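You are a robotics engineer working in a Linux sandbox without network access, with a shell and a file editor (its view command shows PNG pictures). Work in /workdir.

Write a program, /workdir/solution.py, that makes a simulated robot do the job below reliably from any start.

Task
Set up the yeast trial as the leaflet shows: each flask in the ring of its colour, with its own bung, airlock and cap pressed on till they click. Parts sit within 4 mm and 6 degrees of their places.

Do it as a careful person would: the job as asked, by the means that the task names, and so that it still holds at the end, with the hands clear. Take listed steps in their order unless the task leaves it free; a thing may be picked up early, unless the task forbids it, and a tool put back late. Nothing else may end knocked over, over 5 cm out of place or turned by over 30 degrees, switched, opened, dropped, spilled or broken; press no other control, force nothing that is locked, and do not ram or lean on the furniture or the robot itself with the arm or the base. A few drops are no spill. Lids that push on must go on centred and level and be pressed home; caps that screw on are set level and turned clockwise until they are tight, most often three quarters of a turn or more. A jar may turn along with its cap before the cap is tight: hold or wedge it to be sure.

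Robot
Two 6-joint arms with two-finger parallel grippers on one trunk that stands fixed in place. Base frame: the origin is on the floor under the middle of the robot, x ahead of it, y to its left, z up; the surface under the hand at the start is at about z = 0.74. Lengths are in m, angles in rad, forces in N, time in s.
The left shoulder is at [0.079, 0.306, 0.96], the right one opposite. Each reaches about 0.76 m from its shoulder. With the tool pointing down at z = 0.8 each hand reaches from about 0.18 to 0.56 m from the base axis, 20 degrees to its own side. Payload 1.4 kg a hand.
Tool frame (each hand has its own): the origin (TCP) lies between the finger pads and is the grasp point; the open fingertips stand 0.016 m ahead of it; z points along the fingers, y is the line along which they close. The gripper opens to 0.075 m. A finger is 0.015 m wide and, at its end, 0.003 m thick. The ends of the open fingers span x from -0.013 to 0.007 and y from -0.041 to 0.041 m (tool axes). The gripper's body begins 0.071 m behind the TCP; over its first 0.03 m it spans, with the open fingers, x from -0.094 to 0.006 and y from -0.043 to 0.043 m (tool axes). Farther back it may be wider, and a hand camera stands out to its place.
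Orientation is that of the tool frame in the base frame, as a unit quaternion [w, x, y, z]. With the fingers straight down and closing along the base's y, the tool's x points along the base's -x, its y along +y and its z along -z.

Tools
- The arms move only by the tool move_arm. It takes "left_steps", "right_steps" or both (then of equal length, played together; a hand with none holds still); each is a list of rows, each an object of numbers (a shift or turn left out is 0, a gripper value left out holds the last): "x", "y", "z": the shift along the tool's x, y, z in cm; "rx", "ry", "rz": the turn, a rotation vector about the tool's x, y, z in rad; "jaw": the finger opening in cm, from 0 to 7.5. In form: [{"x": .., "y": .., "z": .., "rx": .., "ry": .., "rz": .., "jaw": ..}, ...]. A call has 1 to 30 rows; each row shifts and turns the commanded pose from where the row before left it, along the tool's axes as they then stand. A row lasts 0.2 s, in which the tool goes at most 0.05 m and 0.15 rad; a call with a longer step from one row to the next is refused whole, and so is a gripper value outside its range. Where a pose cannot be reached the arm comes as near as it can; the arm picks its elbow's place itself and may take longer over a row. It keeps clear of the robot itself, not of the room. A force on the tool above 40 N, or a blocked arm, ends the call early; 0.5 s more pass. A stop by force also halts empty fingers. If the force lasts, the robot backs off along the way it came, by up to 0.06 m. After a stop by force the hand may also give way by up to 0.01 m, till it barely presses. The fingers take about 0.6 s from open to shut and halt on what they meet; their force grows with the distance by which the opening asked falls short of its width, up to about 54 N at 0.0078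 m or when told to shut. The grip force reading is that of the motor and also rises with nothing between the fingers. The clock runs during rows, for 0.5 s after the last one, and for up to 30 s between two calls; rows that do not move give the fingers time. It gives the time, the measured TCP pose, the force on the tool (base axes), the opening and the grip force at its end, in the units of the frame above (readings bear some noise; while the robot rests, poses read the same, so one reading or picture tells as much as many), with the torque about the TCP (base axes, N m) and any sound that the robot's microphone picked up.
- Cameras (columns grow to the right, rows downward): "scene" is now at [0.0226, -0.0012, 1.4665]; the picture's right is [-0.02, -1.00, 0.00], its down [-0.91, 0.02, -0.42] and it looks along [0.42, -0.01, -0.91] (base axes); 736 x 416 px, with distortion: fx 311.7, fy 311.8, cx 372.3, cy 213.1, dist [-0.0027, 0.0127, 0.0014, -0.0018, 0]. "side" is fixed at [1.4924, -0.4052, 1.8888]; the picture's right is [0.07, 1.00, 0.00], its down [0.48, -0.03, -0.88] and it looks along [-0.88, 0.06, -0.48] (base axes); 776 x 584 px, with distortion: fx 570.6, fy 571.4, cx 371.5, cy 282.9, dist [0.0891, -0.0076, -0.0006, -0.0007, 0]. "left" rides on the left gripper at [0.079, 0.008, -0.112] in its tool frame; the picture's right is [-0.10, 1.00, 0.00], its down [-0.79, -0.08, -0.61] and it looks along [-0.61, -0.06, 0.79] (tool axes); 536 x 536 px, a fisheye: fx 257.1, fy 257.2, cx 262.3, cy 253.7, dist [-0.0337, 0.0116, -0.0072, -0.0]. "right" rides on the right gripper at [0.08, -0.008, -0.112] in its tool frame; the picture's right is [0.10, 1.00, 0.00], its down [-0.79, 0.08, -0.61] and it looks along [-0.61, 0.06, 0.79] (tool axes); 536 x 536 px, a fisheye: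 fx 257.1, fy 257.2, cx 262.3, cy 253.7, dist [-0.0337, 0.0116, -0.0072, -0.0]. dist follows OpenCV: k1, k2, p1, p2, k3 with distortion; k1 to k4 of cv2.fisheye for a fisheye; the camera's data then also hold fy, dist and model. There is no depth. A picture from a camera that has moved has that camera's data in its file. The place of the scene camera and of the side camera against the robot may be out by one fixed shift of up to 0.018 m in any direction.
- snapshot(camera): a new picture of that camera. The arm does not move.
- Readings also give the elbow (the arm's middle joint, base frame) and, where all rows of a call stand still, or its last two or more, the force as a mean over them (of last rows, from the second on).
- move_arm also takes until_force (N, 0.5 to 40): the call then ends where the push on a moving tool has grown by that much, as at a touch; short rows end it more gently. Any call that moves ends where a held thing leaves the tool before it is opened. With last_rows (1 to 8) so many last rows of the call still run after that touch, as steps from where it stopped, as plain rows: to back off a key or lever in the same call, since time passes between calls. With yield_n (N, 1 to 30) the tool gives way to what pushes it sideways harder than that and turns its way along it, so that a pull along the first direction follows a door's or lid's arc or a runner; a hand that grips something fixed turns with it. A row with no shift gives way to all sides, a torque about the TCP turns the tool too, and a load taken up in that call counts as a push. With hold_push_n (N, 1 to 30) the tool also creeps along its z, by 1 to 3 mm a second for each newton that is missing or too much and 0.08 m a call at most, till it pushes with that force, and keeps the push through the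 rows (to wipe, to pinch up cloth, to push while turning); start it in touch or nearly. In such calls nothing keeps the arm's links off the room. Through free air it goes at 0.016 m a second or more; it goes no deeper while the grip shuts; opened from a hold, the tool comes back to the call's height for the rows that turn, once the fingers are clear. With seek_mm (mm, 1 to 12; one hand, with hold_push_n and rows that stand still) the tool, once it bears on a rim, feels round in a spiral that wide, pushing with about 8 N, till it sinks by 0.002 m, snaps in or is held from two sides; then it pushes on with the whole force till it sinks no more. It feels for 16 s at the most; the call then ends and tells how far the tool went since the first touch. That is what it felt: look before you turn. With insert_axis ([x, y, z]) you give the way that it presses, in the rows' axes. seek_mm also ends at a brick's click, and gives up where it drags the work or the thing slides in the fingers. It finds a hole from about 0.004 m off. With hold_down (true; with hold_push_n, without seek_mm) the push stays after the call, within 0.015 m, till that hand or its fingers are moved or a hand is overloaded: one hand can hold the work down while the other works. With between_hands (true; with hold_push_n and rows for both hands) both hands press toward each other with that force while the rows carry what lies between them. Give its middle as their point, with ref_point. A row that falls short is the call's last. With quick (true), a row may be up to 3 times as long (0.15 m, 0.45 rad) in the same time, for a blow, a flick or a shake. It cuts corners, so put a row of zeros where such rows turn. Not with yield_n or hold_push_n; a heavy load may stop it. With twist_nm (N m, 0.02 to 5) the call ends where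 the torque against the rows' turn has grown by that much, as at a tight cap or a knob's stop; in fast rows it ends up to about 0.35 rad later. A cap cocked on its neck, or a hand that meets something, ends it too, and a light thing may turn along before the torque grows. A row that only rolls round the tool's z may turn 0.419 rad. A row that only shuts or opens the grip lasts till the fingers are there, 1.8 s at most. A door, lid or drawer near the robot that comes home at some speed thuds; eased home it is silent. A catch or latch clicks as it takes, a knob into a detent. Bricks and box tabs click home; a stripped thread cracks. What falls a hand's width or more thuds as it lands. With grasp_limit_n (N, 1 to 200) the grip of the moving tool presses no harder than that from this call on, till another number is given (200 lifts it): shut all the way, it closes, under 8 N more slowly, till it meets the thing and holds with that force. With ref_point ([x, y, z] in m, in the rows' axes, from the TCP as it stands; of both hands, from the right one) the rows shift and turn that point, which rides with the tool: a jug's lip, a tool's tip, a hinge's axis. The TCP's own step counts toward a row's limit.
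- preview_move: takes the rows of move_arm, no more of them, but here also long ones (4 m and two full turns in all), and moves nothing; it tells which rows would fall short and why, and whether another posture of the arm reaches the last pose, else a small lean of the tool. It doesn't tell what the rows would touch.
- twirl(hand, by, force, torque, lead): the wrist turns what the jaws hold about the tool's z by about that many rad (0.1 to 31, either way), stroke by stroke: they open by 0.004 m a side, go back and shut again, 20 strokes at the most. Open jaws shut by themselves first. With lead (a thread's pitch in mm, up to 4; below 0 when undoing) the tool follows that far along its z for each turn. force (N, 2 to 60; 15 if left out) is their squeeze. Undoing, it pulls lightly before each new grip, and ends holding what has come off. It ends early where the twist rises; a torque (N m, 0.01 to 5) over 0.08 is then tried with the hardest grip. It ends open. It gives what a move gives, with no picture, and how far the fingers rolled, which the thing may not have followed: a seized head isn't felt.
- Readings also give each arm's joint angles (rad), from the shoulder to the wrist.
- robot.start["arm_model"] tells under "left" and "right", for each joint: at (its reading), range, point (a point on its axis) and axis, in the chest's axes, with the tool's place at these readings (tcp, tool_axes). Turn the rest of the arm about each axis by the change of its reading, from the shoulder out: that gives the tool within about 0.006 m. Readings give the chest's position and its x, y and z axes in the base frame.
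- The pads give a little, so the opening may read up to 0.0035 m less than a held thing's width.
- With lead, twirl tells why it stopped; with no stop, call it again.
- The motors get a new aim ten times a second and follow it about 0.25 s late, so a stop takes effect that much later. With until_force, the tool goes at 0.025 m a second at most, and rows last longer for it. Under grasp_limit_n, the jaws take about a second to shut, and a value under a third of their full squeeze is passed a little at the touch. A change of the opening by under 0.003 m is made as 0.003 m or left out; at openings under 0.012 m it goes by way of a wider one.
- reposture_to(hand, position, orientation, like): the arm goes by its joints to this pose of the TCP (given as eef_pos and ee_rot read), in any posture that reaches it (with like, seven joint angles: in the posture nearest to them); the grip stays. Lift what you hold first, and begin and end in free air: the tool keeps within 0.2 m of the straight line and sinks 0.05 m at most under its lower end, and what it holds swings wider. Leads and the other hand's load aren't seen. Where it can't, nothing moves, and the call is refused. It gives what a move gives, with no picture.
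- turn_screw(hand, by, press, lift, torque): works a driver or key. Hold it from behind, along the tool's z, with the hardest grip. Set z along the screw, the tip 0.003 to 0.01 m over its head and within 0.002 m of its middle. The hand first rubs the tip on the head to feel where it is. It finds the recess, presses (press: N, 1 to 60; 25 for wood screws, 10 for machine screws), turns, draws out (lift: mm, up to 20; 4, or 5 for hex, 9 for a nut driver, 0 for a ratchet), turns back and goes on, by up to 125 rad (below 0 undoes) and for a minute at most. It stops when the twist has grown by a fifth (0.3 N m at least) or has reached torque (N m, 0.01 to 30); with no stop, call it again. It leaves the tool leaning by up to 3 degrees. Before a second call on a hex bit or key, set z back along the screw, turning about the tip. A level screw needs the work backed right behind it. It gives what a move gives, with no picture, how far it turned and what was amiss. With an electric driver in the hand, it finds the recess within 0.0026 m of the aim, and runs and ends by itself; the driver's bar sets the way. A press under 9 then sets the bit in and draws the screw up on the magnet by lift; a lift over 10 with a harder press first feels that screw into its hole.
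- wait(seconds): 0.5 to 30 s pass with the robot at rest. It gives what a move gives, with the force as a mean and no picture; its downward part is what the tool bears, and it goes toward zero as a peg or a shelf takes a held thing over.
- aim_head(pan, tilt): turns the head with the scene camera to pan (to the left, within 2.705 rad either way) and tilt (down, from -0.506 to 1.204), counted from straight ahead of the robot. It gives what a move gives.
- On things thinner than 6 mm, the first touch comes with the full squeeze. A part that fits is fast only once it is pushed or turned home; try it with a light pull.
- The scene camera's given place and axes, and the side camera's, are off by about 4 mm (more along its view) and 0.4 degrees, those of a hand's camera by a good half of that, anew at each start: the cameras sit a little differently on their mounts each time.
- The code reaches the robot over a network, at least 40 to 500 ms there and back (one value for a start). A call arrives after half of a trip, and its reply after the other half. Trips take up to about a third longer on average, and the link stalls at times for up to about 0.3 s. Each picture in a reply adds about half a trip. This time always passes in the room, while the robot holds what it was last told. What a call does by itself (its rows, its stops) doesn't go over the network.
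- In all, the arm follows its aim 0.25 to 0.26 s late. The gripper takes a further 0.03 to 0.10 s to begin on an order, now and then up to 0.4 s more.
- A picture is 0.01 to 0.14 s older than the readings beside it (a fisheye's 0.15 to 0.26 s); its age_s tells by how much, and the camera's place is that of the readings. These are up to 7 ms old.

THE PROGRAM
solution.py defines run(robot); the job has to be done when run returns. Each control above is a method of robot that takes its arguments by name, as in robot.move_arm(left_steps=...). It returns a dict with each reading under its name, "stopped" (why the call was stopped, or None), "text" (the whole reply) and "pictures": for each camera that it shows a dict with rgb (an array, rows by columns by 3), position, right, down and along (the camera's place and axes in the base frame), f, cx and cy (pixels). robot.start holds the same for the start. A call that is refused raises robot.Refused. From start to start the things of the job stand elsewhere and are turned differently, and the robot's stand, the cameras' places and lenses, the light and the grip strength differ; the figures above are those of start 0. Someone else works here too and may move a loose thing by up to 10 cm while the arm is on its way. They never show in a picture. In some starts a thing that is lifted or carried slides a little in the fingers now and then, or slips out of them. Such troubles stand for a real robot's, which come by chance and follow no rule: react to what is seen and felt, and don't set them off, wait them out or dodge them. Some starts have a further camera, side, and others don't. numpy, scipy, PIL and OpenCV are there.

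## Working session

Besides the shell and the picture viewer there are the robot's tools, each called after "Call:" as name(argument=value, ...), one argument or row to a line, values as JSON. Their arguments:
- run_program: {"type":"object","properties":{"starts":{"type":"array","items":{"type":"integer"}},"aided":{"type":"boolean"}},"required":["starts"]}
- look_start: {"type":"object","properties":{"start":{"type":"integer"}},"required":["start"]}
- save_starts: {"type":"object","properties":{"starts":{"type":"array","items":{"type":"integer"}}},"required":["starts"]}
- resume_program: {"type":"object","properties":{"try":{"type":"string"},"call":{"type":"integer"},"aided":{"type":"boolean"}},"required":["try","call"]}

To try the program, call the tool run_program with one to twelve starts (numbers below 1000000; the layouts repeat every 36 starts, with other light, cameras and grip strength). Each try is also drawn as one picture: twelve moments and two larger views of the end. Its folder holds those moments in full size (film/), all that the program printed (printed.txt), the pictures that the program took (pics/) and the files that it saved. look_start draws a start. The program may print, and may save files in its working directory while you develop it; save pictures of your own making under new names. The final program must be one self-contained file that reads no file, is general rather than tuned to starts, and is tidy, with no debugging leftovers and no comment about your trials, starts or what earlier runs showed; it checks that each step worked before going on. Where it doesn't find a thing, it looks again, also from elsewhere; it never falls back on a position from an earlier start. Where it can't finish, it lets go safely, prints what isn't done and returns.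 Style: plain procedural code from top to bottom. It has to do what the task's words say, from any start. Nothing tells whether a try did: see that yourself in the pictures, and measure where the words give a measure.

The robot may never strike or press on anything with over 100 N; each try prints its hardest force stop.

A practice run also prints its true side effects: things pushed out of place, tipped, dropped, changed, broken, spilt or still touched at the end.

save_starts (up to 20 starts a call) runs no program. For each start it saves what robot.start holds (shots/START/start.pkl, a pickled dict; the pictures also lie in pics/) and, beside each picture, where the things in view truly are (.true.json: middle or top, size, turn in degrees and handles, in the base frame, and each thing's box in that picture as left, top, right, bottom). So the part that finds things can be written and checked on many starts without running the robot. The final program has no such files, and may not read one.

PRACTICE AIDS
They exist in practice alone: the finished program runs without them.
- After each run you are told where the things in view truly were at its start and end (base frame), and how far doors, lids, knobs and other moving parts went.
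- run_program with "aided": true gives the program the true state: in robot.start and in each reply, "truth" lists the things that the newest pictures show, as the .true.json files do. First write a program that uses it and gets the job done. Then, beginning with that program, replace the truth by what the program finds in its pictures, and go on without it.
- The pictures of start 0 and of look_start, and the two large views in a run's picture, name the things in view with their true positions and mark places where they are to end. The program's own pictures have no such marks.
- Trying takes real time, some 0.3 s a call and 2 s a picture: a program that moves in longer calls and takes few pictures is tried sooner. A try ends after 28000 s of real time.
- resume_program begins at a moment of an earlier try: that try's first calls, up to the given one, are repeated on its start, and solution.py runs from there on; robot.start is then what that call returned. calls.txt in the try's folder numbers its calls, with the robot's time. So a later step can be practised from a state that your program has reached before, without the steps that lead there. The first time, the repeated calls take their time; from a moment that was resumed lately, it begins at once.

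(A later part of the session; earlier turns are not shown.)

```bash
cd /workdir && cat src/a_head.py src/b_kin.py src/c_filter.py
```

```text
"""Sets up the yeast trial: flasks into their rings, then bungs, airlocks and caps.

The hand cameras fit the outlines of the parts. One Kalman filter holds the parts' poses
and the errors of both arms, so every picture also calibrates the arm that took it.
"""
import itertools
import re

import cv2
import numpy as np
from scipy.sparse.csgraph import dijkstra
from scipy.spatial.transform import Rotation

HANDS = {"left": 1.0, "right": -1.0}
OTHER = {"left": "right", "right": "left"}
COLOURS = ("red", "yellow", "blue")
ORDER = ("flask", "bung", "airlock", "cap")
UP = np.array([0.0, 0.0, 1.0])
MM = 0.001
DEG = np.pi / 180

# Heights of the furniture, in the frame that the filter ties to the rings.
TABLE, BOARD, BOARD_RIM, PLATE, RING_LEVEL, RACK, SOCKET_TOP = 0.740, 0.749, 0.753, 0.753, 0.755, 0.756, 0.779
RING_PITCH, SOCKET_PITCH = 0.0912, 0.08
BOARD_HALF, LEAFLET_HALF, LEAFLET_LEAN = np.array([0.16, 0.135]), 0.21, 28 * DEG
AREA, CELL, FINE_CELL = (0.15, 0.9, -0.66, 0.72), 0.003, 0.002

# Coloured surface of each part as (radius, height) about its middle; of a flask, its neck band.
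PROFILE = {kind: np.array(points) * MM for kind, points in {
    "ring": [(42.8, -2.3), (42.9, 13.1), (38.6, 13.1), (37.7, 9.6), (37.7, -2.6)],
    "flask": [(17.5, 29.1), (17.5, 51.1)],
    "bung": [(0, -16), (12.2, -16), (13.9, 1.1), (17, 1.1), (16.7, 14.6), (0, 14.6)],
    "airlock": [(0, -42.7), (2.8, -42.7), (4.3, -40.2), (4.3, -18.8), (8.7, -18.8), (8.7, -15.2),
                (15.5, -6.2), (15.7, 42.4), (0, 42.4)],
    "cap": [(0, -8), (19.4, -8), (19.4, 7.4), (0, 7.4)],
}.items()}
SOLID = dict(PROFILE, flask=np.array([(0, -60), (36, -60), (36, -50), (18, 25), (19, 60), (0, 60)]) * MM,
             socket=np.array([(0, -25), (15, -25), (15, 0), (0, 0)]) * MM)
# Stacked cylinders (radius, bottom, top) that enclose each part.
BULK = {kind: np.array(rows) * MM for kind, rows in {
    "ring": [(43, -3, 14)],
    "flask": [(36, -60, -35), (32, -35, -15), (27, -15, 5), (22, 5, 25), (19, 25, 60)],
    "bung": [(13.5, -16, 0), (16.7, 0, 16)],
    "airlock": [(4, -43, -19), (11, -19, -11), (15.8, -11, 43)],
    "cap": [(19.5, -8, 8)],
}.items()}

# Height of each part's middle over that of the part under it once it is home, and how deep it goes in.
SEAT = dict(flask=0.0585, bung=0.0588, airlock=0.0342, cap=0.0393)
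DEPTH = dict(flask=0.016, bung=0.017, airlock=0.024, cap=0.012)
# Gripping: the width taken, the heights on the part down to which the fingers may reach, and the pads' middle.
WIDTH = dict(flask=0.037, bung=0.0334, airlock=0.032, cap=0.0395)
GRIP_FEET = dict(flask=[0.029], bung=[0.0045], airlock=[0.004, 0.018], cap=[-0.0058, -0.002])
MAKESHIFT_FEET = dict(flask=[0.029, 0.04], bung=[-0.004, 0.003], airlock=[-0.01, 0.002, 0.014, 0.026], cap=[-0.002, 0.001])
PINCH, TIP_PINCH = np.array([-0.002, 0.0, 0.008]), np.array([-0.002, 0.0, 0.012])
SIDE_ROOM = (0.018, 0.008)
WEIGHT = dict(flask=2.4, bung=0.2, airlock=0.2, cap=0.05)
SQUEEZE = dict(flask=200, bung=15, airlock=30, cap=22)
# Pressing: a touch, the grip, the light push between pulses, their peaks and a firm push (N).
TOUCH, PRESS_SQUEEZE, LIGHT_PUSH, PEAKS, FIRM_PUSH = 1.7, 34, 4, (10, 17, 20, 23, 26, 29), 25
# How far the soft arm's commanded pose may lie from its true one before it counts as blocked.
MOST_GIVE = 0.235
OPEN, BACK_OFF, DETOUR = 0.075, 0.05, 1.5
LIFT = dict(flask=0.05, bung=0.04, airlock=0.044, cap=0.032)
# Tool poses for pictures from above: x, y to the arm's own side, heading and pitch in degrees.
SURVEY = [(0.25, 0.47, 35, 0), (0.33, 0.42, 0, 0), (0.44, 0.44, 10, 22), (0.45, 0.25, -10, 25), (0.38, 0.26, 30, 5),
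          (0.26, 0.28, -15, 0), (0.25, 0.12, -60, 0), (0.36, 0.06, -15, 8), (0.44, 0.06, -25, 28)]
SURVEY_HEIGHT = 0.96
MOST_MOVES = 20
BUNG_ON_SIDE = np.array([np.cos(12 * DEG), 0, np.sin(12 * DEG)])
# How parts may be found: kind, height of the middle, and whether they stand (1), lie (0) or are upside down (-1).
STANCES = {"high": [("flask", BOARD + 0.06, 1), ("airlock", SOCKET_TOP + 0.019, 1)],
           "low": [("cap", BOARD + 0.005, 1), ("bung", BOARD + 0.013, 1), ("bung", BOARD + 0.013, -1), ("bung", BOARD + 0.011, 0)]}

JOINT_LOW = np.array([-2.5, -1.5, 0.42, -1.53, 0.25, -2.05])
JOINT_HIGH = np.array([2.5, 2.05, 3.0, 1.53, 2.89, 2.05])
WRIST_TO_TCP = np.array([0.044, 0.0, 0.1663])
LEVEL_TOOL = np.array([[0.0, 0.0, 1.0], [0.0, 1.0, 0.0], [-1.0, 0.0, 0.0]])
WRIST_SAG = 0.65 * DEG
SHOULDER_BACKLASH = 0.12 * DEG
JOINT_DRAG = np.array([0.12, 0.3, 0.28, 0.17, 0.25, 0.22]) * DEG
STIFFNESS = np.array([80.0, 80.0, 80.0, 10.0, 10.0, 10.0])
REST = dict.fromkeys(HANDS, np.array([-0.8, -0.15, 1.95, 1.2, 1.57, 0.0]))

# Filter state of one arm: joint offsets, joint play, base shift, tool shift, tool turn.
ARM_SIGMA = np.r_[np.array([0.8, 0.6, 0.8, 2.5, 2.0, 2.5]) * DEG, np.array([0.08, 0.07, 0.1, 0.2, 0.15, 0.15]) * DEG,
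                  np.full(3, 9 * MM), np.full(3, 3 * MM), np.full(3, 0.25 * DEG)]
ARM_SLOT = {"left": 0, "right": len(ARM_SIGMA)}


class Trouble(Exception):
    """A step did not work."""


# ---------------------------------------------------------------- geometry

def unit(v):
    return v / (np.linalg.norm(v, axis=-1, keepdims=True) + 1e-12)


def spin(axis, angle):
    """Rotation matrices about the x (0), y (1) or z (2) axis."""
    angle = np.asarray(angle, float)
    i, j = (axis + 1) % 3, (axis + 2) % 3
    matrix = np.zeros(angle.shape + (3, 3))
    matrix[..., axis, axis] = 1
    matrix[..., i, i] = matrix[..., j, j] = np.cos(angle)
    matrix[..., j, i] = np.sin(angle)
    matrix[..., i, j] = -np.sin(angle)
    return matrix


def turn(vector):
    return Rotation.from_rotvec(vector).as_matrix()


def turn_between(start, end):
    """Rotation vector, in base axes, from one orientation to another."""
    return Rotation.from_matrix(end @ np.swapaxes(start, -1, -2)).as_rotvec()


def skew(v):
    return np.array([[0, -v[2], v[1]], [v[2], 0, -v[0]], [-v[1], v[0], 0]])


def frame_of(axis):
    """A frame with z along the axis; for a lying part its y is level."""
    y = unit(np.cross(UP, axis)) if abs(axis[2]) < 0.7 else unit(np.cross(axis, [1.0, 0, 0]))
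    return np.c_[np.cross(y, axis), y, axis]


def tool_axes(heading, pitch):
    """Tool orientation with level jaws; pitch 0 points down, 90 degrees points along the heading."""
    return spin(2, heading) @ spin(1, np.pi / 2 - np.asarray(pitch)) @ LEVEL_TOOL


# ---------------------------------------------------------------- arm kinematics

def shoulder(hand):
    return np.array([0.06, 0.3 * HANDS[hand], 0.96])


def chain(hand, q):
    """Nominal tool position and axes, and a point on and the axis of each joint."""
    side = HANDS[hand]
    base = spin(2, -side * q[..., 0])
    upper = base @ spin(1, q[..., 1])
    fore = upper @ spin(1, q[..., 2] - np.pi / 2)
    link = fore @ spin(1, q[..., 3])
    axes = link @ spin(2, side * (q[..., 4] - np.pi / 2)) @ spin(0, -side * q[..., 5]) @ LEVEL_TOOL
    top = shoulder(hand) + base @ [0.02, 0, 0]
    elbow = top + upper @ [0, 0, 0.264]
    bend = elbow + fore @ [0.245, 0, 0.06]
    wrist = bend + link @ [0.074, 0, 0]
    points = np.stack([shoulder(hand) + 0 * top, top, elbow, bend, wrist, wrist], -2)
    across = base[..., 1]
    hinges = np.stack([-side * base[..., 2], across, across, across, side * link[..., 2], -side * axes[..., 2]], -2)
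    return wrist + axes @ WRIST_TO_TCP, axes, points, hinges


def arm_errors(w, hand):
    x = w["x"][ARM_SLOT[hand]:]
    return x[0:6] + x[6:12], x[12:15], x[15:18], turn(x[18:21])


def sag(q):
    return WRIST_SAG * np.sin(q[..., 1:4].sum(-1, keepdims=True)) * np.eye(6)[3]


def true_chain(w, hand, q):
    """As chain(), for joint readings, with the estimated errors of the arm."""
    offsets, base_shift, tool_shift, tool_turn = arm_errors(w, hand)
    p, axes, points, hinges = chain(hand, q + offsets + sag(q))
    return p + base_shift + axes @ tool_shift, axes @ tool_turn, points + base_shift, hinges


def solve_joints(w, hand, p, axes):
    """Joint readings that truly put the tool there, and their distance from the limits (rad)."""
    side = HANDS[hand]
    offsets, base_shift, tool_shift, tool_turn = arm_errors(w, hand)
    axes = axes @ tool_turn.T
    wrist = p - axes @ (WRIST_TO_TCP + tool_shift) - base_shift - shoulder(hand)
    heading = np.arctan2(wrist[..., 1], wrist[..., 0])
    m = spin(2, -heading) @ axes @ LEVEL_TOOL.T
    dip = np.arctan2(m[..., 0, 0], m[..., 2, 0]) - np.pi / 2
    dip = np.where(dip < -np.pi / 2, dip + 2 * np.pi, dip)
    out = np.hypot(wrist[..., 0], wrist[..., 1]) - 0.02 - 0.074 * np.cos(dip)
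    high = wrist[..., 2] + 0.074 * np.sin(dip)
    a, b = 0.264, np.hypot(0.245, 0.06)
    bend = np.arccos(np.clip((out ** 2 + high ** 2 - a * a - b * b) / (2 * a * b), -1, 1))
    lean = np.arctan2(out, high) - np.arctan2(b * np.sin(bend), a + b * np.cos(bend))
    elbow = bend + np.arctan2(0.06, 0.245)
    q = np.stack([-side * heading, lean, elbow, dip - lean - elbow + np.pi / 2,
                  np.pi / 2 + side * np.arcsin(np.clip(m[..., 1, 0], -1, 1)),
                  side * np.arctan2(m[..., 1, 2], m[..., 1, 1])], -1) - offsets
    q = q - sag(q)
    return q, np.minimum(q - JOINT_LOW, JOINT_HIGH - q).min(-1)


def take_reading(w, reply):
    """Notes a reply's joint angles (refined by the finer TCP reading), openings and clicks."""
    w["reply"] = reply
    w["clicks"] += any(line.startswith("heard") and ("snap" in line or "click" in line) for line in reply["text"].splitlines())
    for hand in HANDS:
        q = np.array(reply[hand + "_joint angles"])[[0, 1, 3, 4, 5, 6]]
        p, _, points, hinges = chain(hand, q)
        lever = np.cross(hinges, p - points).T
        q = q + lever.T @ np.linalg.solve(lever @ lever.T + 0.01 * np.eye(3), reply[hand + "_eef_pos"] - p)
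        moved = q[0] - w["read"].get(hand, q)[0]
        w["lash"][hand] = np.clip(w["lash"].get(hand, 0) - moved, -SHOULDER_BACKLASH, SHOULDER_BACKLASH)
        w["read"][hand] = q
        w["q"][hand] = q + w["lash"][hand] * np.eye(6)[0]
        w["gap"][hand] = reply[hand + "_opening"]


def tool_pose(w, hand):
    return true_chain(w, hand, w["q"][hand])[:2]


# ---------------------------------------------------------------- the filter

def new_world(robot):
    count = 2 * len(ARM_SIGMA) + 6 * len(PROFILE) * len(COLOURS)
    w = dict(robot=robot, x=np.zeros(count), cov=np.zeros((count, count)), things={}, read={}, lash={}, q={},
             gap={}, aim={}, drag={}, seen_at={}, mount={}, boards=[], sockets=[], rack=[], blocks=[], clicks=0,
             evidence=[], rng=np.random.default_rng(0))
    for n, (kind, colour) in enumerate(itertools.product(PROFILE, COLOURS)):
        w["things"][kind, colour] = dict(kind=kind, colour=colour, slot=2 * len(ARM_SIGMA) + 6 * n,
                                         known=False, hand=None, placed=False, home=False, doubted=False, failures=0)
    take_reading(w, robot.start)
    for hand in HANDS:
        picture = robot.start["pictures"][hand]
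        p, axes = chain(hand, w["q"][hand])[:2]
        camera = Rotation.from_matrix(np.c_[picture["right"], picture["down"], picture["along"]]).as_matrix()
        w["mount"][hand] = (picture["position"] - p) @ axes, axes.T @ camera
        w["aim"][hand], w["drag"][hand] = w["read"][hand], np.zeros(6)
        reset_block(w, ARM_SLOT[hand], np.diag(ARM_SIGMA ** 2))
    return w


def reset_block(w, slot, cov):
    block = slice(slot, slot + len(cov))
    w["cov"][block] = 0
    w["cov"][:, block] = 0
    w["cov"][block, block] = cov


def spread(axis, shift, tilt):
    """Covariance of a part's middle and axis."""
    cov = np.zeros((6, 6))
    cov[:3, :3] = np.diag(np.ones(3) * shift) ** 2
    cov[3:, 3:] = tilt ** 2 * (np.eye(3) - np.outer(axis, axis))
    return cov


def set_thing(w, thing, p, axis, shift, tilt):
    """Starts a part's estimate anew; that of a held part is in the tool frame."""
    w["x"][thing["slot"]:thing["slot"] + 6] = np.r_[p, axis]
    reset_block(w, thing["slot"], spread(axis, shift, tilt))
    thing["known"] = True


def loosen(w, thing, shift, tilt, swing):
    block, axis = slice(thing["slot"], thing["slot"] + 6), stored_pose(w, thing)[1]
    sideways = np.r_[0, 0, 0, swing * np.cross(UP, axis)]
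    w["cov"][block, block] += spread(axis, shift, tilt) + np.outer(sideways, sideways)


def stored_pose(w, thing):
    x = w["x"][thing["slot"]:thing["slot"] + 6]
    return x[:3].copy(), unit(x[3:])


def pose_of(w, thing, q=None):
    """Middle and axis of a part in the base frame."""
    p, axis = stored_pose(w, thing)
    if not thing["hand"]:
        return p, axis
    tool, axes = true_chain(w, thing["hand"], (q or w["q"])[thing["hand"]])[:2]
    return tool + axes @ p, axes @ axis


def among(thing, things):
    return any(thing is other for other in things)


def known_things(w):
    return [thing for thing in w["things"].values() if thing["known"]]


def arm_twist(w, hand, q):
    """How the hand turns and shifts (about the origin) with the filter's state."""
    p, axes, points, hinges = true_chain(w, hand, q)
    joints = np.r_[hinges.T, np.cross(points, hinges).T]
    zero = np.zeros((3, 3))
    block = np.c_[joints, joints, np.r_[zero, np.eye(3)], np.r_[zero, axes], np.r_[axes, skew(p) @ axes]]
    twist = np.zeros((6, len(w["x"])))
    twist[:, ARM_SLOT[hand]:ARM_SLOT[hand] + len(ARM_SIGMA)] = block
    return twist


def pose_twist(p, axis):
    """How a part turns and shifts (about the origin) with its middle and axis."""
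    return np.block([[np.zeros((3, 3)), skew(axis)], [np.eye(3), skew(p) @ skew(axis)]])


def relative_twist(w, view, thing):
    """How a part moves against a view's camera with the filter's state."""
    twist = -arm_twist(w, view["hand"], view["q"][view["hand"]])
    own = pose_twist(*pose_of(w, thing, view["q"]))
    if thing["hand"]:
        q = view["q"][thing["hand"]]
        twist += arm_twist(w, thing["hand"], q)
        own = own @ np.kron(np.eye(2), true_chain(w, thing["hand"], q)[1])
    twist[:, thing["slot"]:thing["slot"] + 6] = own
    return twist


def renew_play(w, q):
    """The joints' play changes as far as the arms have moved since the last picture."""
    for hand in HANDS:
        moved = np.abs(q[hand] - w["seen_at"].get(hand, q[hand]))
        keep = np.exp(-(moved + 0.3 * moved.max()) / 0.15)
        block = slice(ARM_SLOT[hand] + 6, ARM_SLOT[hand] + 12)
        w["x"][block] *= keep
        w["cov"][block] *= keep[:, None]
        w["cov"][:, block] *= keep
        w["cov"][block, block] += np.diag((1 - keep ** 2) * ARM_SIGMA[6:12] ** 2)
        w["seen_at"][hand] = q[hand]


def posterior(cov, information):
    merged = np.linalg.solve(np.eye(len(cov)) + cov @ information, cov)
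    return (merged + merged.T) / 2


def constrain(w, rows, miss, sigma):
    """A plain Kalman update."""
    gain = w["cov"] @ rows.T @ np.linalg.inv(rows @ w["cov"] @ rows.T + np.diag(np.ones(len(rows)) * sigma) ** 2)
    w["x"] += gain @ miss
    w["cov"] -= gain @ rows @ w["cov"]
    w["cov"] = (w["cov"] + w["cov"].T) / 2


def state_rows(w, thing):
    return np.eye(len(w["x"]))[thing["slot"]:thing["slot"] + 6]


def edge_terms(edges, shift, reach):
    """Normal equations of one outline, robustly weighted, with a common bias of its edges left free."""
    rows = np.c_[edges["rows"], np.ones(len(edges["rows"]))][edges["found"]]
    offsets = edges["offset"][edges["found"]]
    miss = offsets - rows[:, :6] @ shift
    weight = min(1.0, 16 / len(rows)) / 0.4 ** 2 / (1 + (miss / (0.3 * reach)) ** 2)
    h, b = (rows.T * weight) @ rows, (rows.T * weight) @ offsets
    gain = h[:6, 6] / (h[6, 6] + 1 / 0.25 ** 2)
    return h[:6, :6] - np.outer(gain, h[6, :6]), b[:6] - gain * b[6]


def agreement(edges):
    """Share of an outline's visible points that lie on an edge of its colour."""
    return np.mean(edges["found"] & (np.abs(edges["offset"]) < 1.2))


def observe(w, view):
    """Updates the filter from one picture; returns (visible points, agreement) by part."""
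    renew_play(w, view["q"])
    prior = w["x"].copy()
    set_camera(w, view)
    reaches = {}
    for thing in known_things(w):
        line = pose_of(w, thing, view["q"])[0] - view["eye"]
        distance = np.linalg.norm(line)
        if distance < (0.6 if thing["kind"] == "ring" else 0.48) and line @ view["axes"][:, 2] > 0.35 * distance:
            twist = relative_twist(w, view, thing)
            ends = view["eye"] + line + np.outer([-0.03, 0.03], pose_of(w, thing, view["q"])[1])
            doubt = max(np.trace(m @ w["cov"] @ m.T) for m in [skew(line / distance) @ np.c_[-skew(end), np.eye(3)] @ twist for end in ends])
            reaches[thing["kind"], thing["colour"]] = np.clip(2.5 * np.sqrt(doubt) * view["picture"]["f"] / distance, 2, 14)
    fits, information = {}, np.zeros_like(w["cov"])
    rounds = 3 + int(np.log(max(reaches.values(), default=2) / 2) / np.log(1.6))
    for n in range(rounds):
        scene = scene_of(w, view)
        terms = []
        for key, first in reaches.items():
            reach = max(2, round(first / 1.6 ** n))
            edges = find_edges(view, scene[key], scene.values(), reach)
            fits[key] = (len(edges["offset"]), agreement(edges)) if edges else (0, 0.0)
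            if edges and edges["found"].sum() >= 6 and (fits[key][1] if n == rounds - 1 else edges["found"].mean()) > 0.35:
                terms.append((edges, relative_twist(w, view, w["things"][key]), reach))
        step = np.zeros_like(prior)
        for _ in range(3):
            information, pull = np.zeros_like(w["cov"]), np.zeros_like(prior)
            for edges, twist, reach in terms:
                h, b = edge_terms(edges, twist @ step, reach)
                information += twist.T @ h @ twist
                pull += twist.T @ b
            step = prior - w["x"] + posterior(w["cov"], information) @ (pull + information @ (w["x"] - prior))
        w["x"] += step
        set_camera(w, view)
    w["cov"] = posterior(w["cov"], information)
    return fits
```

```bash
cd /workdir && cat src/d_pic.py src/e_move.py
```

```text
# ---------------------------------------------------------------- pictures

def project(picture, points):
    """Pixels of points given in the fisheye camera's axes."""
    radius = np.hypot(points[..., 0], points[..., 1])
    angle = np.arctan2(radius, points[..., 2])
    scale = angle * np.polyval(np.r_[picture["dist"][3::-1], 1], angle ** 2) / np.maximum(radius, 1e-12)
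    return points[..., :2] * scale[..., None] * [picture["f"], picture["fy"]] + [picture["cx"], picture["cy"]]


def pixels_of(view, points):
    return project(view["picture"], (points - view["eye"]) @ view["axes"])


def pixel_slopes(view, points):
    """Change of the pixels with the points."""
    here = pixels_of(view, points)
    return np.stack([pixels_of(view, points + step) - here for step in np.eye(3) * 1e-5], -1) / 1e-5


def sample(image, pixels, mode=cv2.INTER_LINEAR):
    pixels = pixels.astype(np.float32)
    if pixels.ndim == 2:
        return sample(image, pixels[None], mode)[0]
    return cv2.remap(image, pixels[..., 0], pixels[..., 1], mode)


def tints(rgb):
    """For each colour, how much each pixel looks like it (0 to 1); blue in shade looks nearly black."""
    level = np.log(cv2.GaussianBlur(rgb.astype(np.float32), (0, 0), 0.6) + 8)
    a, b = level[..., 0] - level[..., 1], level[..., 1] - level[..., 2]
    dark = np.clip(4.8 - level[..., 0], 0, 1)
    lead = dict(red=a - np.maximum(b, 0), yellow=b - 1.3 * np.maximum(a, 0) - 0.05, blue=0.4 * dark - a - b)
    return {colour: np.tanh(np.maximum(value, 0) / 0.7) for colour, value in lead.items()}


def take_view(w, hand):
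    picture = w["robot"].snapshot(camera=hand)["pictures"][hand]
    view = dict(hand=hand, picture=picture, tint=tints(picture["rgb"]), q=dict(w["q"]), gap=dict(w["gap"]))
    set_camera(w, view)
    view["robot"] = robot_depth(w, view)
    return view


def set_camera(w, view):
    p, axes = true_chain(w, view["hand"], view["q"][view["hand"]])[:2]
    position, camera = w["mount"][view["hand"]]
    view["eye"], view["axes"] = p + axes @ position, axes @ camera


def scene_of(w, view):
    """Kind, colour, middle and frame of every known part when the view was taken."""
    scene = {("socket", n): ("socket", n, p, np.eye(3)) for n, p in enumerate(w["sockets"])}
    for thing in known_things(w):
        p, axis = pose_of(w, thing, view["q"])
        scene[thing["kind"], thing["colour"]] = (thing["kind"], thing["colour"], p, frame_of(axis))
    return scene


def hand_planes(gap):
    """The fingers and the body of a gripper as sets of half spaces n.p <= d in the tool frame."""
    fingers = [[(1, 0, 0, 7.5), (0, 0, 1, 17), (0, 0, -1, 72), (-1, 0, 0.95, 27), (0, -side, 0, 0.7 - gap / 2 / MM),
                (0, side, 0.27, gap / 2 / MM + 8.5)] for side in (1, -1)]
    body = [(1, 0, 0, 8), (-1, 0, 0, 96), (0, 1, 0, 56), (0, -1, 0, 56), (0, 0, 1, -61), (0, 0, -1, 115)]
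    return np.array(fingers + [body]) * [1, 1, 1, MM]


def robot_depth(w, view):
    """Distance at which the robot itself blocks each pixel; zero outside the lens's circle."""
    picture = view["picture"]
    height, width = picture["rgb"].shape[:2]
    x, y = np.meshgrid((np.arange(0.5, width, 2) - picture["cx"]) / picture["f"],
                       (np.arange(0.5, height, 2) - picture["cy"]) / picture["fy"])
    radius = angle = np.hypot(x, y) + 1e-9
    for _ in range(3):
        angle = radius / np.polyval(np.r_[picture["dist"][3::-1], 1], angle ** 2)
    rays = np.stack([x * np.sin(angle) / radius, y * np.sin(angle) / radius, np.cos(angle)], -1) @ view["axes"].T
    rays = rays.reshape(-1, 3).T.astype(np.float32)
    depth = np.where(radius.ravel() < 0.98, 9.0, 0.0).astype(np.float32)
    for hand in HANDS:
        p, axes = true_chain(w, hand, view["q"][hand])[:2]
        for planes in hand_planes(view["gap"][hand]):
            normals = (planes[:, :3] @ axes.T).astype(np.float32)
            slope = normals @ rays + np.float32(1e-9)
            crossing = (planes[:, 3] - normals @ (view["eye"] - p)).astype(np.float32)[:, None] / slope
            enter, leave = np.where(slope < 0, crossing, 0).max(0), np.where(slope > 0, crossing, 9).min(0)
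            depth = np.where(enter < leave, np.minimum(depth, enter), depth)
    far = OTHER[view["hand"]]
    centres, radii = robot_balls(w, far, view["q"][far][None], view["gap"][far])
    for centre, size in zip(centres[0, HAND_BALLS:] - view["eye"], radii[HAND_BALLS:]):
        along = centre.astype(np.float32) @ rays
        depth = np.where((along > 0) & (centre @ centre - along ** 2 < size ** 2), np.minimum(depth, along - size), depth)
    depth = cv2.resize(depth.reshape(x.shape).astype(np.float32), (width, height), interpolation=cv2.INTER_NEAREST)
    return cv2.erode(depth, np.ones((5, 5)))


def outline(profile, eye, spacing):
    """Points on the border of a turned part's visible surface, with tangents and outward directions."""
    away, facing = np.hypot(eye[0], eye[1]), np.arctan2(eye[1], eye[0])
    lengths = np.linalg.norm(np.diff(profile, axis=0), axis=1)
    slopes = np.diff(profile, axis=0) / lengths[:, None]
    normals = slopes[:, ::-1] * [1, -1]
    rows = [np.zeros((0, 8))]
    for i, (r, z) in enumerate(profile):
        count = int(np.clip(2 * np.pi * r / spacing, 8, 90)) if r else 0
        angles = (np.arange(count) + 0.5) * 2 * np.pi / max(count, 1)
        below, above = [normals[j, 0] * (away * np.cos(angles) - r) + normals[j, 1] * (eye[2] - z) > 0
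                        if 0 <= j < len(normals) else np.zeros(count, bool) for j in (i - 1, i)]
        for j, chosen, sign in ((i - 1, below & ~above, 1), (i, above & ~below, -1)):
            if chosen.any():
                rows.append(np.c_[angles[chosen], np.tile([r, z, 0, 1, 0, *(sign * slopes[j])], (chosen.sum(), 1))])
    for start, end, length, slope, normal in zip(profile, profile[1:], lengths, slopes, normals):
        count = int(min(length / spacing, 24))
        lead = normal[0] * start[0] - normal[1] * (eye[2] - start[1])
        if count and normal[0] > 0.1 and abs(lead) < normal[0] * away:
            points = start + np.outer((np.arange(count) + 0.5) / count, end - start)
            for angle in np.array([1, -1]) * np.arccos(lead / (normal[0] * away)):
                rows.append(np.c_[np.full(count, angle), points, np.tile([slope[0], 0, slope[1], *normal], (count, 1))])
    angle, r, z, radial, around, axial, out_r, out_z = np.vstack(rows).T
    c, s = np.cos(angle + facing), np.sin(angle + facing)
    return (np.c_[r * c, r * s, z], np.c_[radial * c - around * s, radial * s + around * c, axial],
            np.c_[out_r * c, out_r * s, out_z])


def ray_hits(item, eye, rays):
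    """Distance along each ray at which it is inside a part; infinite where it misses."""
    kind, _, p, frame = item
    profile, eye, rays = SOLID[kind], (eye - p) @ frame, rays @ frame
    rising = np.diff(profile[:, 1]) > 0
    low, high = profile[:-1][rising], profile[1:][rising]
    taper = (high[:, 0] - low[:, 0]) / (high[:, 1] - low[:, 1])
    climb = rays[:, 2:] + 1e-12
    t0, t1 = (low[:, 1] - eye[2]) / climb, (high[:, 1] - eye[2]) / climb
    near, far = np.maximum(np.minimum(t0, t1), 0), np.maximum(t0, t1)
    start = low[:, 0] + taper * (eye[2] - low[:, 1])
    level = (rays[:, :2] ** 2).sum(1, keepdims=True)
    drift = rays[:, :2] @ eye[:2, None]
    best = np.clip((start * taper * climb - drift) / np.maximum(level - (taper * climb) ** 2, 1e-9), near, far)
    t = np.stack([near, best, far])
    square = (level * t + 2 * drift) * t + eye[:2] @ eye[:2]
    inside = (square < (start + taper * climb * t) ** 2).any(0) & (square.max(0) > profile[-1, 0] ** 2) & (far > near)
    return np.where(inside, best, np.inf).min(1)


def find_edges(view, item, scene, reach):
    """For the visible points of a part's outline, the offsets (pixels) of the nearest edges of its colour."""
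    kind, colour, p, frame = item
    eye, focal = view["eye"], view["picture"]["f"]
    points, tangents, outward = [v @ frame.T for v in outline(PROFILE[kind], (eye - p) @ frame, 2.5 * np.linalg.norm(eye - p) / focal)]
    points = points + p
    distance = np.linalg.norm(points - eye, axis=1)
    rays = unit(points - eye)
    normals = unit(np.cross(rays, tangents))
    normals *= np.sign((normals * outward).sum(1))[:, None]
    beside = rays + normals * 1.5 / focal
    pixels = pixels_of(view, points)
    if not len(points):
        return None
    visible = sample(view["robot"], pixels, cv2.INTER_NEAREST) > distance + 0.004
    if kind == "flask":
        facing = -(rays * unit(points - p - np.outer((points - p) @ frame[:, 2], frame[:, 2]))).sum(1)
        visible &= np.where(np.abs(tangents @ frame[:, 2]) > 0.5, np.abs(rays @ frame[:, 2]) < 0.75, facing > 0.3)
    else:
        visible &= np.isinf(ray_hits(item, eye, beside))
    for other in scene:
        if other[:2] != item[:2] and np.linalg.norm(np.cross(rays, other[2] - eye), axis=1).min() < 0.072:
            hit = ray_hits(other, eye, beside)
            visible &= np.isinf(hit) if other[1] == colour and other[0] != "flask" else hit > distance + 0.02 * (other[1] == colour and kind == "bung")
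    if visible.sum() < 6:
        return None
    points, pixels, normals, rays = points[visible], pixels[visible], normals[visible], rays[visible]
    slopes = pixel_slopes(view, points)
    across = unit(np.einsum("nij,nj->ni", slopes, np.cross(normals, rays))[:, ::-1] * [1, -1])
    gradient = np.einsum("ni,nij->nj", across, slopes)
    sign = np.sign((gradient * normals).sum(1))[:, None]
    offset, found = search_edges(view, colour, pixels, across * sign, reach)
    return dict(rows=np.c_[np.cross(points, gradient), gradient] * sign, offset=offset, found=found, pixels=pixels)


def search_edges(view, colour, pixels, across, reach):
    """Looks along each normal for where the colour ends, then for the steepest change there."""
    steps = np.arange(-2 * reach - 8, 2 * reach + 9) / 2
    line = pixels[:, None] + steps[:, None] * across[:, None]
    total = np.cumsum(sample(view["tint"][colour], line), 1)
    inner = np.arange(8, len(steps) - 8)
    drop = (total[:, inner - 1] - total[:, inner - 6] - total[:, inner + 5] + total[:, inner]) / 5
    rows = np.arange(len(pixels))[:, None]
    best = np.argmax(drop * np.exp(-0.5 * (steps[inner] / reach) ** 2), 1)[:, None]
    window = sample(view["picture"]["rgb"], line, cv2.INTER_CUBIC)[rows, inner[best] + np.arange(-7, 8)].astype(float)
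    contrast = window[:, 10:13].mean(1) - window[:, 2:5].mean(1)
    change = np.einsum("nkc,nc->nk", window[:, 2:] - window[:, :-2], unit(contrast))
    peak = np.argmax(change[:, 3:-3], 1)[:, None] + 3
    weight = np.maximum(change[rows, peak + np.arange(-3, 4)] - 0.4 * change[rows, peak], 0)
    fine = peak[:, 0] - 6 + weight @ np.arange(-3, 4) / (weight.sum(1) + 1e-6)
    return steps[inner[best[:, 0]]] + fine / 2, (drop[rows, best][:, 0] > 0.1) & (np.linalg.norm(contrast, axis=1) > 12)


def calibrate_mount(w, hand, views):
    """Corrects the camera's place on the hand by where it sees the open fingertips."""
    lines = [((6, 3.2, 10), (6, 8.7, -10), (0, 1, 0)), ((-12, 1.1, 13), (-25, 1.1, 0), (0, -1, 0)),
             ((3, 0.3, 16), (-8, 0.3, 16), (0, -1, 0)), ((6, 1.0, 14.8), (6, 1.6, 14.8), (0, 0, 1))]
    position, camera = w["mount"][hand]
    local = dict(picture=views[0]["picture"], eye=position, axes=camera)
    steps = np.arange(-11, 11.1, 0.5)
    rows, offsets = [], []
    for side, (start, end, outward) in itertools.product((1, -1), lines):
        points = (np.linspace(start, end, 8) * MM + [0, views[0]["gap"][hand] / 2, 0]) * [1, side, 1]
        pixels, slope = pixels_of(local, points), pixel_slopes(local, points[4:5])[0]
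        across = unit((pixels[-1] - pixels[0])[::-1] * [1, -1])
        across *= np.sign(across @ slope @ (np.array(outward) * [1, side, 1]))
        readings = []
        for view in views:
            level = sample(view["picture"]["rgb"][..., 0].astype(np.float32), pixels[:, None] + steps[:, None] * across)
            rise = np.gradient(level.mean(0))
            weight = np.maximum(rise - rise.max() / 2, 0) * (np.abs(steps - steps[np.argmax(rise)]) < 2.5)
            if rise.max() > 6:
                readings.append(weight @ steps / weight.sum())
        if readings:
            rows.append(across @ slope)
            offsets.append(np.median(readings))
    if len(rows) >= 6:
        rows = np.array(rows)
        shift = np.linalg.solve(rows.T @ rows + np.eye(3) * (0.6 / (2.5 * MM)) ** 2, rows.T @ offsets)
        w["mount"][hand] = position - shift, camera


# ---------------------------------------------------------------- room and motion

def finger_balls():
    """Balls (x, y, z, radius) that fill the +y finger of a shut gripper."""
    balls = []
    for z in (14.4, 11, 7, 2, -5, -14, -26, -40, -56):
        radius, back = 1.5 + (16 - z) / 8, -11 - (16 - z) * 0.92
        balls += [(x, radius, z, radius) for x in np.linspace(6.5 - radius, back + radius, 4)]
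    return np.array(balls) * MM


FINGER = finger_balls()
PALM = np.array([(x, y, -76, 9) for x in (-88, -58, -29, 0) for y in (-48, -16, 16, 48)]
                + [(x, y, -94, 24) for x in (-75, -15) for y in (-33, 33)] + [(15, 0, -122, 14), (45, 0, -128, 14)]) * MM
WRIST = np.array([(-46, 0, z, 34) for z in (-115, -145, -175, -200)] + [(84, 0, -124, 21), (-110, 0, -170, 38)]) * MM
HAND_BALLS = 2 * len(FINGER) + len(PALM)


def robot_balls(w, hand, q, gap):
    """Centres (for each row of joint angles) and radii of balls that fill an arm."""
    finger = FINGER + [0, gap / 2, 0, 0]
    balls = np.vstack([finger, finger * [1, -1, 1, 1], PALM, WRIST])
    p, axes, joints, _ = true_chain(w, hand, q)
    share = np.linspace(0, 1, 5)[:, None]
    links = [joints[:, i, None] * (1 - share) + joints[:, i + 1, None] * share for i in (1, 2)]
    centres = np.concatenate([p[:, None] + balls[:, :3] @ np.swapaxes(axes, 1, 2), links[0][:, 2:], links[1][:, 1:]], 1)
    return centres, np.r_[balls[:, 3], np.full(7, 0.05)]


def box(low, high, origin=np.zeros(3), frame=np.eye(3)):
    return origin + frame @ np.add(low, high) / 2, frame, np.subtract(high, low) / 2, False


def drum(p, axis, radius, bottom, top):
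    return p + axis * (bottom + top) / 2, frame_of(axis), np.array([radius, radius, (top - bottom) / 2]), True


def solids_of(w, hand=None, without=()):
    """Everything that a hand has to keep off, as boxes and cylinders."""
    solids = list(w["blocks"])
    rings = [pose_of(w, thing)[0] for thing in known_things(w) if thing["kind"] == "ring"]
    if rings:
        along = rings[2] - rings[0]
        solids.append(box((-0.142, -0.057, -0.03), (0.142, 0.057, PLATE - RING_LEVEL), rings[1], spin(2, np.arctan2(along[1], along[0]))))
    for thing in known_things(w):
        if not among(thing, without) and (not hand or thing["hand"] != hand):
            solids += [drum(*pose_of(w, thing), *row) for row in BULK[thing["kind"]]]
    if hand:
        centres, radii = robot_balls(w, OTHER[hand], w["q"][OTHER[hand]][None], w["gap"][OTHER[hand]])
        kept = []
        for centre, radius in list(zip(centres[0], radii + 0.025))[::-1]:
            if all(np.linalg.norm(centre - other) + radius > size + 0.015 for other, size in kept):
                kept.append((centre, radius))
        solids += [drum(centre, UP, 0.9 * radius, -0.9 * radius, 0.9 * radius) for centre, radius in kept]
    return solids


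def clearance(centres, radii, solids):
    """For each row of balls, the least distance to the solids (up to 4 cm)."""
    room = np.full(len(centres), 0.04)
    if not len(centres):
        return room
    low, high = centres.min(0) - radii[:, None] - 0.04, centres.max(0) + radii[:, None] + 0.04
    for middle, frame, half, is_round in solids:
        extent = np.abs(frame) @ half
        near = ((low < middle + extent) & (high > middle - extent)).all(1)
        if near.any():
            local = np.abs((centres[:, near] - middle) @ frame)
            if is_round:
                local[..., 0] = local[..., 1] = np.hypot(local[..., 0], local[..., 1])
            beyond = (local - half)[..., int(is_round):]
            distance = np.linalg.norm(np.maximum(beyond, 0), axis=-1) + np.minimum(beyond.max(-1), 0)
            room = np.minimum(room, (distance - radii[near]).min(1))
    return room


def held_by(w, hand):
    return next((thing for thing in known_things(w) if thing["hand"] == hand), None)


def part_balls(kind, p, axis):
    """Balls along a part's axis that about fill it."""
    rows = [(z, r) for r, bottom, top in BULK[kind] for z in np.linspace(bottom + min(r, top - bottom) / 2, top - min(r, top - bottom) / 2, 2)]
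    heights, radii = np.array(rows).T
    return p[..., None, :] + heights[:, None] * axis[..., None, :], radii


def room_along(w, hand, q, solids):
    """Clearance of an arm and its load at each row of joint angles; negative where a flask would lean."""
    room = clearance(*robot_balls(w, hand, q, w["gap"][hand]), solids)
    load = held_by(w, hand)
    if load:
        p, axis = pose_of(w, load, {hand: q})
        room = np.minimum(room, clearance(*part_balls(load["kind"], p, axis), solids))
        if load["kind"] == "flask":
            room[axis[:, 2] < min(np.cos(14 * DEG), pose_of(w, load)[1][2] - 0.01)] = -1
    return room


def send(w, hand, aims, jaw=None, **options):
    """Commands the joint angles row by row; tells whether all rows ran as asked."""
    before = w["aim"][hand] - w["read"][hand]
    for first in range(0, len(aims), 30):
        chunk = np.vstack([w["aim"][hand], aims[first:first + 30]])
        p, axes = chain(hand, chunk)[:2]
        steps = np.c_[np.einsum("nij,ni->nj", axes[:-1], np.diff(p, axis=0)) * 100,
                      np.einsum("nij,ni->nj", axes[:-1], turn_between(axes[:-1], axes[1:]))]
        rows = [dict(zip(("x", "y", "z", "rx", "ry", "rz"), step.tolist())) for step in steps]
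        if jaw is not None:
            rows[0]["jaw"] = 100 * float(np.clip(jaw, 0, 0.075))
        try:
            reply = w["robot"].move_arm(**{hand + "_steps": rows}, **options)
        except w["robot"].Refused:
            return False
        take_reading(w, reply)
        short = re.search(r"row (\d+):.*short by ([\d.]+) m", reply["text"])
        if reply["stopped"] or short:
            w["aim"][hand], w["drag"][hand] = w["read"][hand], np.zeros(6)
            if short and not reply["stopped"]:
                row = int(short[1])
                left = min(1.0, (float(short[2]) + MM) / (np.linalg.norm(p[row] - p[row - 1]) + MM))
                w["aim"][hand] = chunk[row] + left * (chunk[row - 1] - chunk[row])
            return False
        w["aim"][hand] = chunk[-1]
    w["drag"][hand] = np.clip(w["drag"][hand] + w["aim"][hand] - w["read"][hand] - before, -JOINT_DRAG, JOINT_DRAG)
    return True


def follow(w, hand, joints, pace, jaw=None, **options):
    """Moves along densely given joint angles at about pace (m) a row, leading each joint by its friction."""
    p, axes = chain(hand, joints)[:2]
    effort = np.max([np.linalg.norm(np.diff(p, axis=0), axis=1) / pace,
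                     np.linalg.norm(turn_between(axes[:-1], axes[1:]), axis=1) / np.minimum(0.115, 6 * pace),
                     np.abs(np.diff(joints, axis=0)).max(1) / 0.14], 0)
    done = np.r_[0, np.cumsum(effort + 1e-9)]
    weights = np.ones(int(done[-1]) + 2)
    weights[[0, -1]] = 0.5
    marks = np.cumsum(weights) / weights.sum() * done[-1]
    aims = np.stack([np.interp(marks, done, column) for column in joints.T], 1)
    last = joints[-1] - joints[max(0, np.searchsorted(done, done[-1] - 2) - 1)]
    urge = np.clip(last / (0.06 * DEG), -1, 1)
    extra = np.abs(urge) * (np.sign(urge) * 0.8 * JOINT_DRAG - w["drag"][hand])
    aims += w["aim"][hand] - w["q"][hand] + extra * np.minimum(1, np.arange(1, len(aims) + 1) / 2)[:, None]
    return send(w, hand, aims, jaw, **options)


def straight_joints(w, hand, p, axes):
    """Joint angles along the straight line from the tool's present pose, and their least margin."""
    here, now = tool_pose(w, hand)
    share = np.linspace(0, 1, 12)[:, None]
    joints, margin = solve_joints(w, hand, here + share * (p - here), turn(share * turn_between(now, axes)) @ now)
    return joints + w["q"][hand] - joints[0], margin[1:].min()


def glide(w, hand, p, axes, pace=0.012, jaw=None, **options):
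    """Takes the tool straight to a pose; tells whether it went without a stop."""
    joints, margin = straight_joints(w, hand, p, axes)
    if margin < -0.04:
        raise Trouble("a straight move is out of reach")
    return follow(w, hand, joints, pace, jaw, **options)


def settle(w, hand, p, axes, tolerance=0.6 * MM):
    """Works off what the soft joints leave of a move."""
    for _ in range(4):
        here, now = tool_pose(w, hand)
        if np.linalg.norm(p - here) < tolerance and np.linalg.norm(turn_between(now, axes)) < 15 * tolerance:
            return
        glide(w, hand, p, axes, 0.006)


def levers(w, hand, q, point):
    """How a point that rides with the hand moves with each joint."""
    points, hinges = true_chain(w, hand, q)[2:]
    return np.cross(hinges, point - points)


def strain(w, hand, q, point):
    """How far the soft joints' aims must lie from their angles to push down on a point with 1 N."""
    return -levers(w, hand, q, point)[..., 2] / STIFFNESS


def give(w, hand, q, point):
    """How far that strain takes the commanded pose from the point."""
    return np.linalg.norm((strain(w, hand, q, point)[..., None] * levers(w, hand, q, point)).sum(-2), axis=-1)


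def shift_aim(w, hand, aim):
    """Eases the joints' aims to new values while the hand bears on something."""
    rows, drag = 2 + int(np.abs(aim - w["aim"][hand]).max() / (1.2 * DEG)), w["drag"][hand]
    done = send(w, hand, np.linspace(w["aim"][hand], aim, rows + 1)[1:])
    w["drag"][hand] = drag * done
    return done


def relax(w, hand):
    """Takes all strain off the joints, so that the hand does not spring when it lets go."""
    shift_aim(w, hand, w["read"][hand])
    w["drag"][hand] = np.zeros(6)


def set_jaw(w, hand, gap, **options):
    send(w, hand, np.tile(w["aim"][hand], (4, 1)), gap, **options)


def joint_line(start, end):
    return np.linspace(start, end, 3 + int(np.abs(end - start).max() / 0.03))


def waypoints(w, hand, ends):
    """Postures above and around both ends of a way."""
    count = 40
    p, axes = [np.repeat(v, count, 0) for v in true_chain(w, hand, ends)[:2]]
    wide = np.tile(np.clip(np.arange(count) - 9, 0, 20) / 20, len(ends))
    swing, twist, pull, lift = w["rng"].uniform([-1, -1, 0, 0.03], [1, 1, 0.3, 0.27], (len(p), 4)).T
    out = np.einsum("nij,nj->ni", spin(2, swing * wide), p - shoulder(hand))
    out[:, :2] *= 1 - pull[:, None] * np.minimum(1, 0.3 + wide)[:, None]
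    axes = spin(2, (swing + twist) * wide) @ axes
    joints, margin = solve_joints(w, hand, shoulder(hand) + out + lift[:, None] * UP, axes)
    return joints[margin > 0.03]


def plan_way(w, hand, goal):
    """Joint angles of a free way to the goal, with the clearance at each; None if there is none."""
    solids = solids_of(w, hand)
    ends = np.array([w["q"][hand], goal])
    end_points, end_room = chain(hand, ends)[0], room_along(w, hand, ends, solids)
    extra = np.vstack([waypoints(w, hand, ends), REST[hand]])
    nodes = np.vstack([ends, extra[room_along(w, hand, extra, solids) > 0.02]])
    lengths = np.linalg.norm((nodes[:, None] - nodes) * [1, 1, 0.8, 0.4, 0.4, 0.3], axis=2) + 0.15
    rooms = {}
    for _ in range(150):
        came_from = dijkstra(lengths, indices=1, return_predecessors=True)[1]
        if came_from[0] < 0:
            break
        route = [0]
        while route[-1] != 1:
            route.append(came_from[route[-1]])
        legs = list(zip(route, route[1:]))
        for a, b in legs:
            if (a, b) not in rooms:
                line = joint_line(nodes[a], nodes[b])
                rooms[a, b] = room_along(w, hand, line, solids)
                away = np.linalg.norm(chain(hand, line)[0][:, None] - end_points, axis=2)
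                if (rooms[a, b] < np.minimum(0.022, (end_room - 0.002 + 0.12 * away).min(1))).any():
                    lengths[a, b] = lengths[b, a] = np.inf
                    break
        else:
            return (np.vstack([joint_line(nodes[a], nodes[b]) for a, b in legs]), np.concatenate([rooms[leg] for leg in legs]))
    return None


def travel(w, hand, goal, jaw=None):
    """Takes an arm to a posture, around everything known."""
    load = held_by(w, hand)
    for _ in range(3):
        way = plan_way(w, hand, goal)
        if way:
            pace = np.clip(way[1][1:], 0.008, 0.026 if load and load["kind"] == "flask" else 0.04)
            if follow(w, hand, way[0], pace, jaw):
                return
            if load:
                raise Trouble("the %(colour)s %(kind)s was not carried all the way" % load)
    raise Trouble("no free way for the %s arm" % hand)
```

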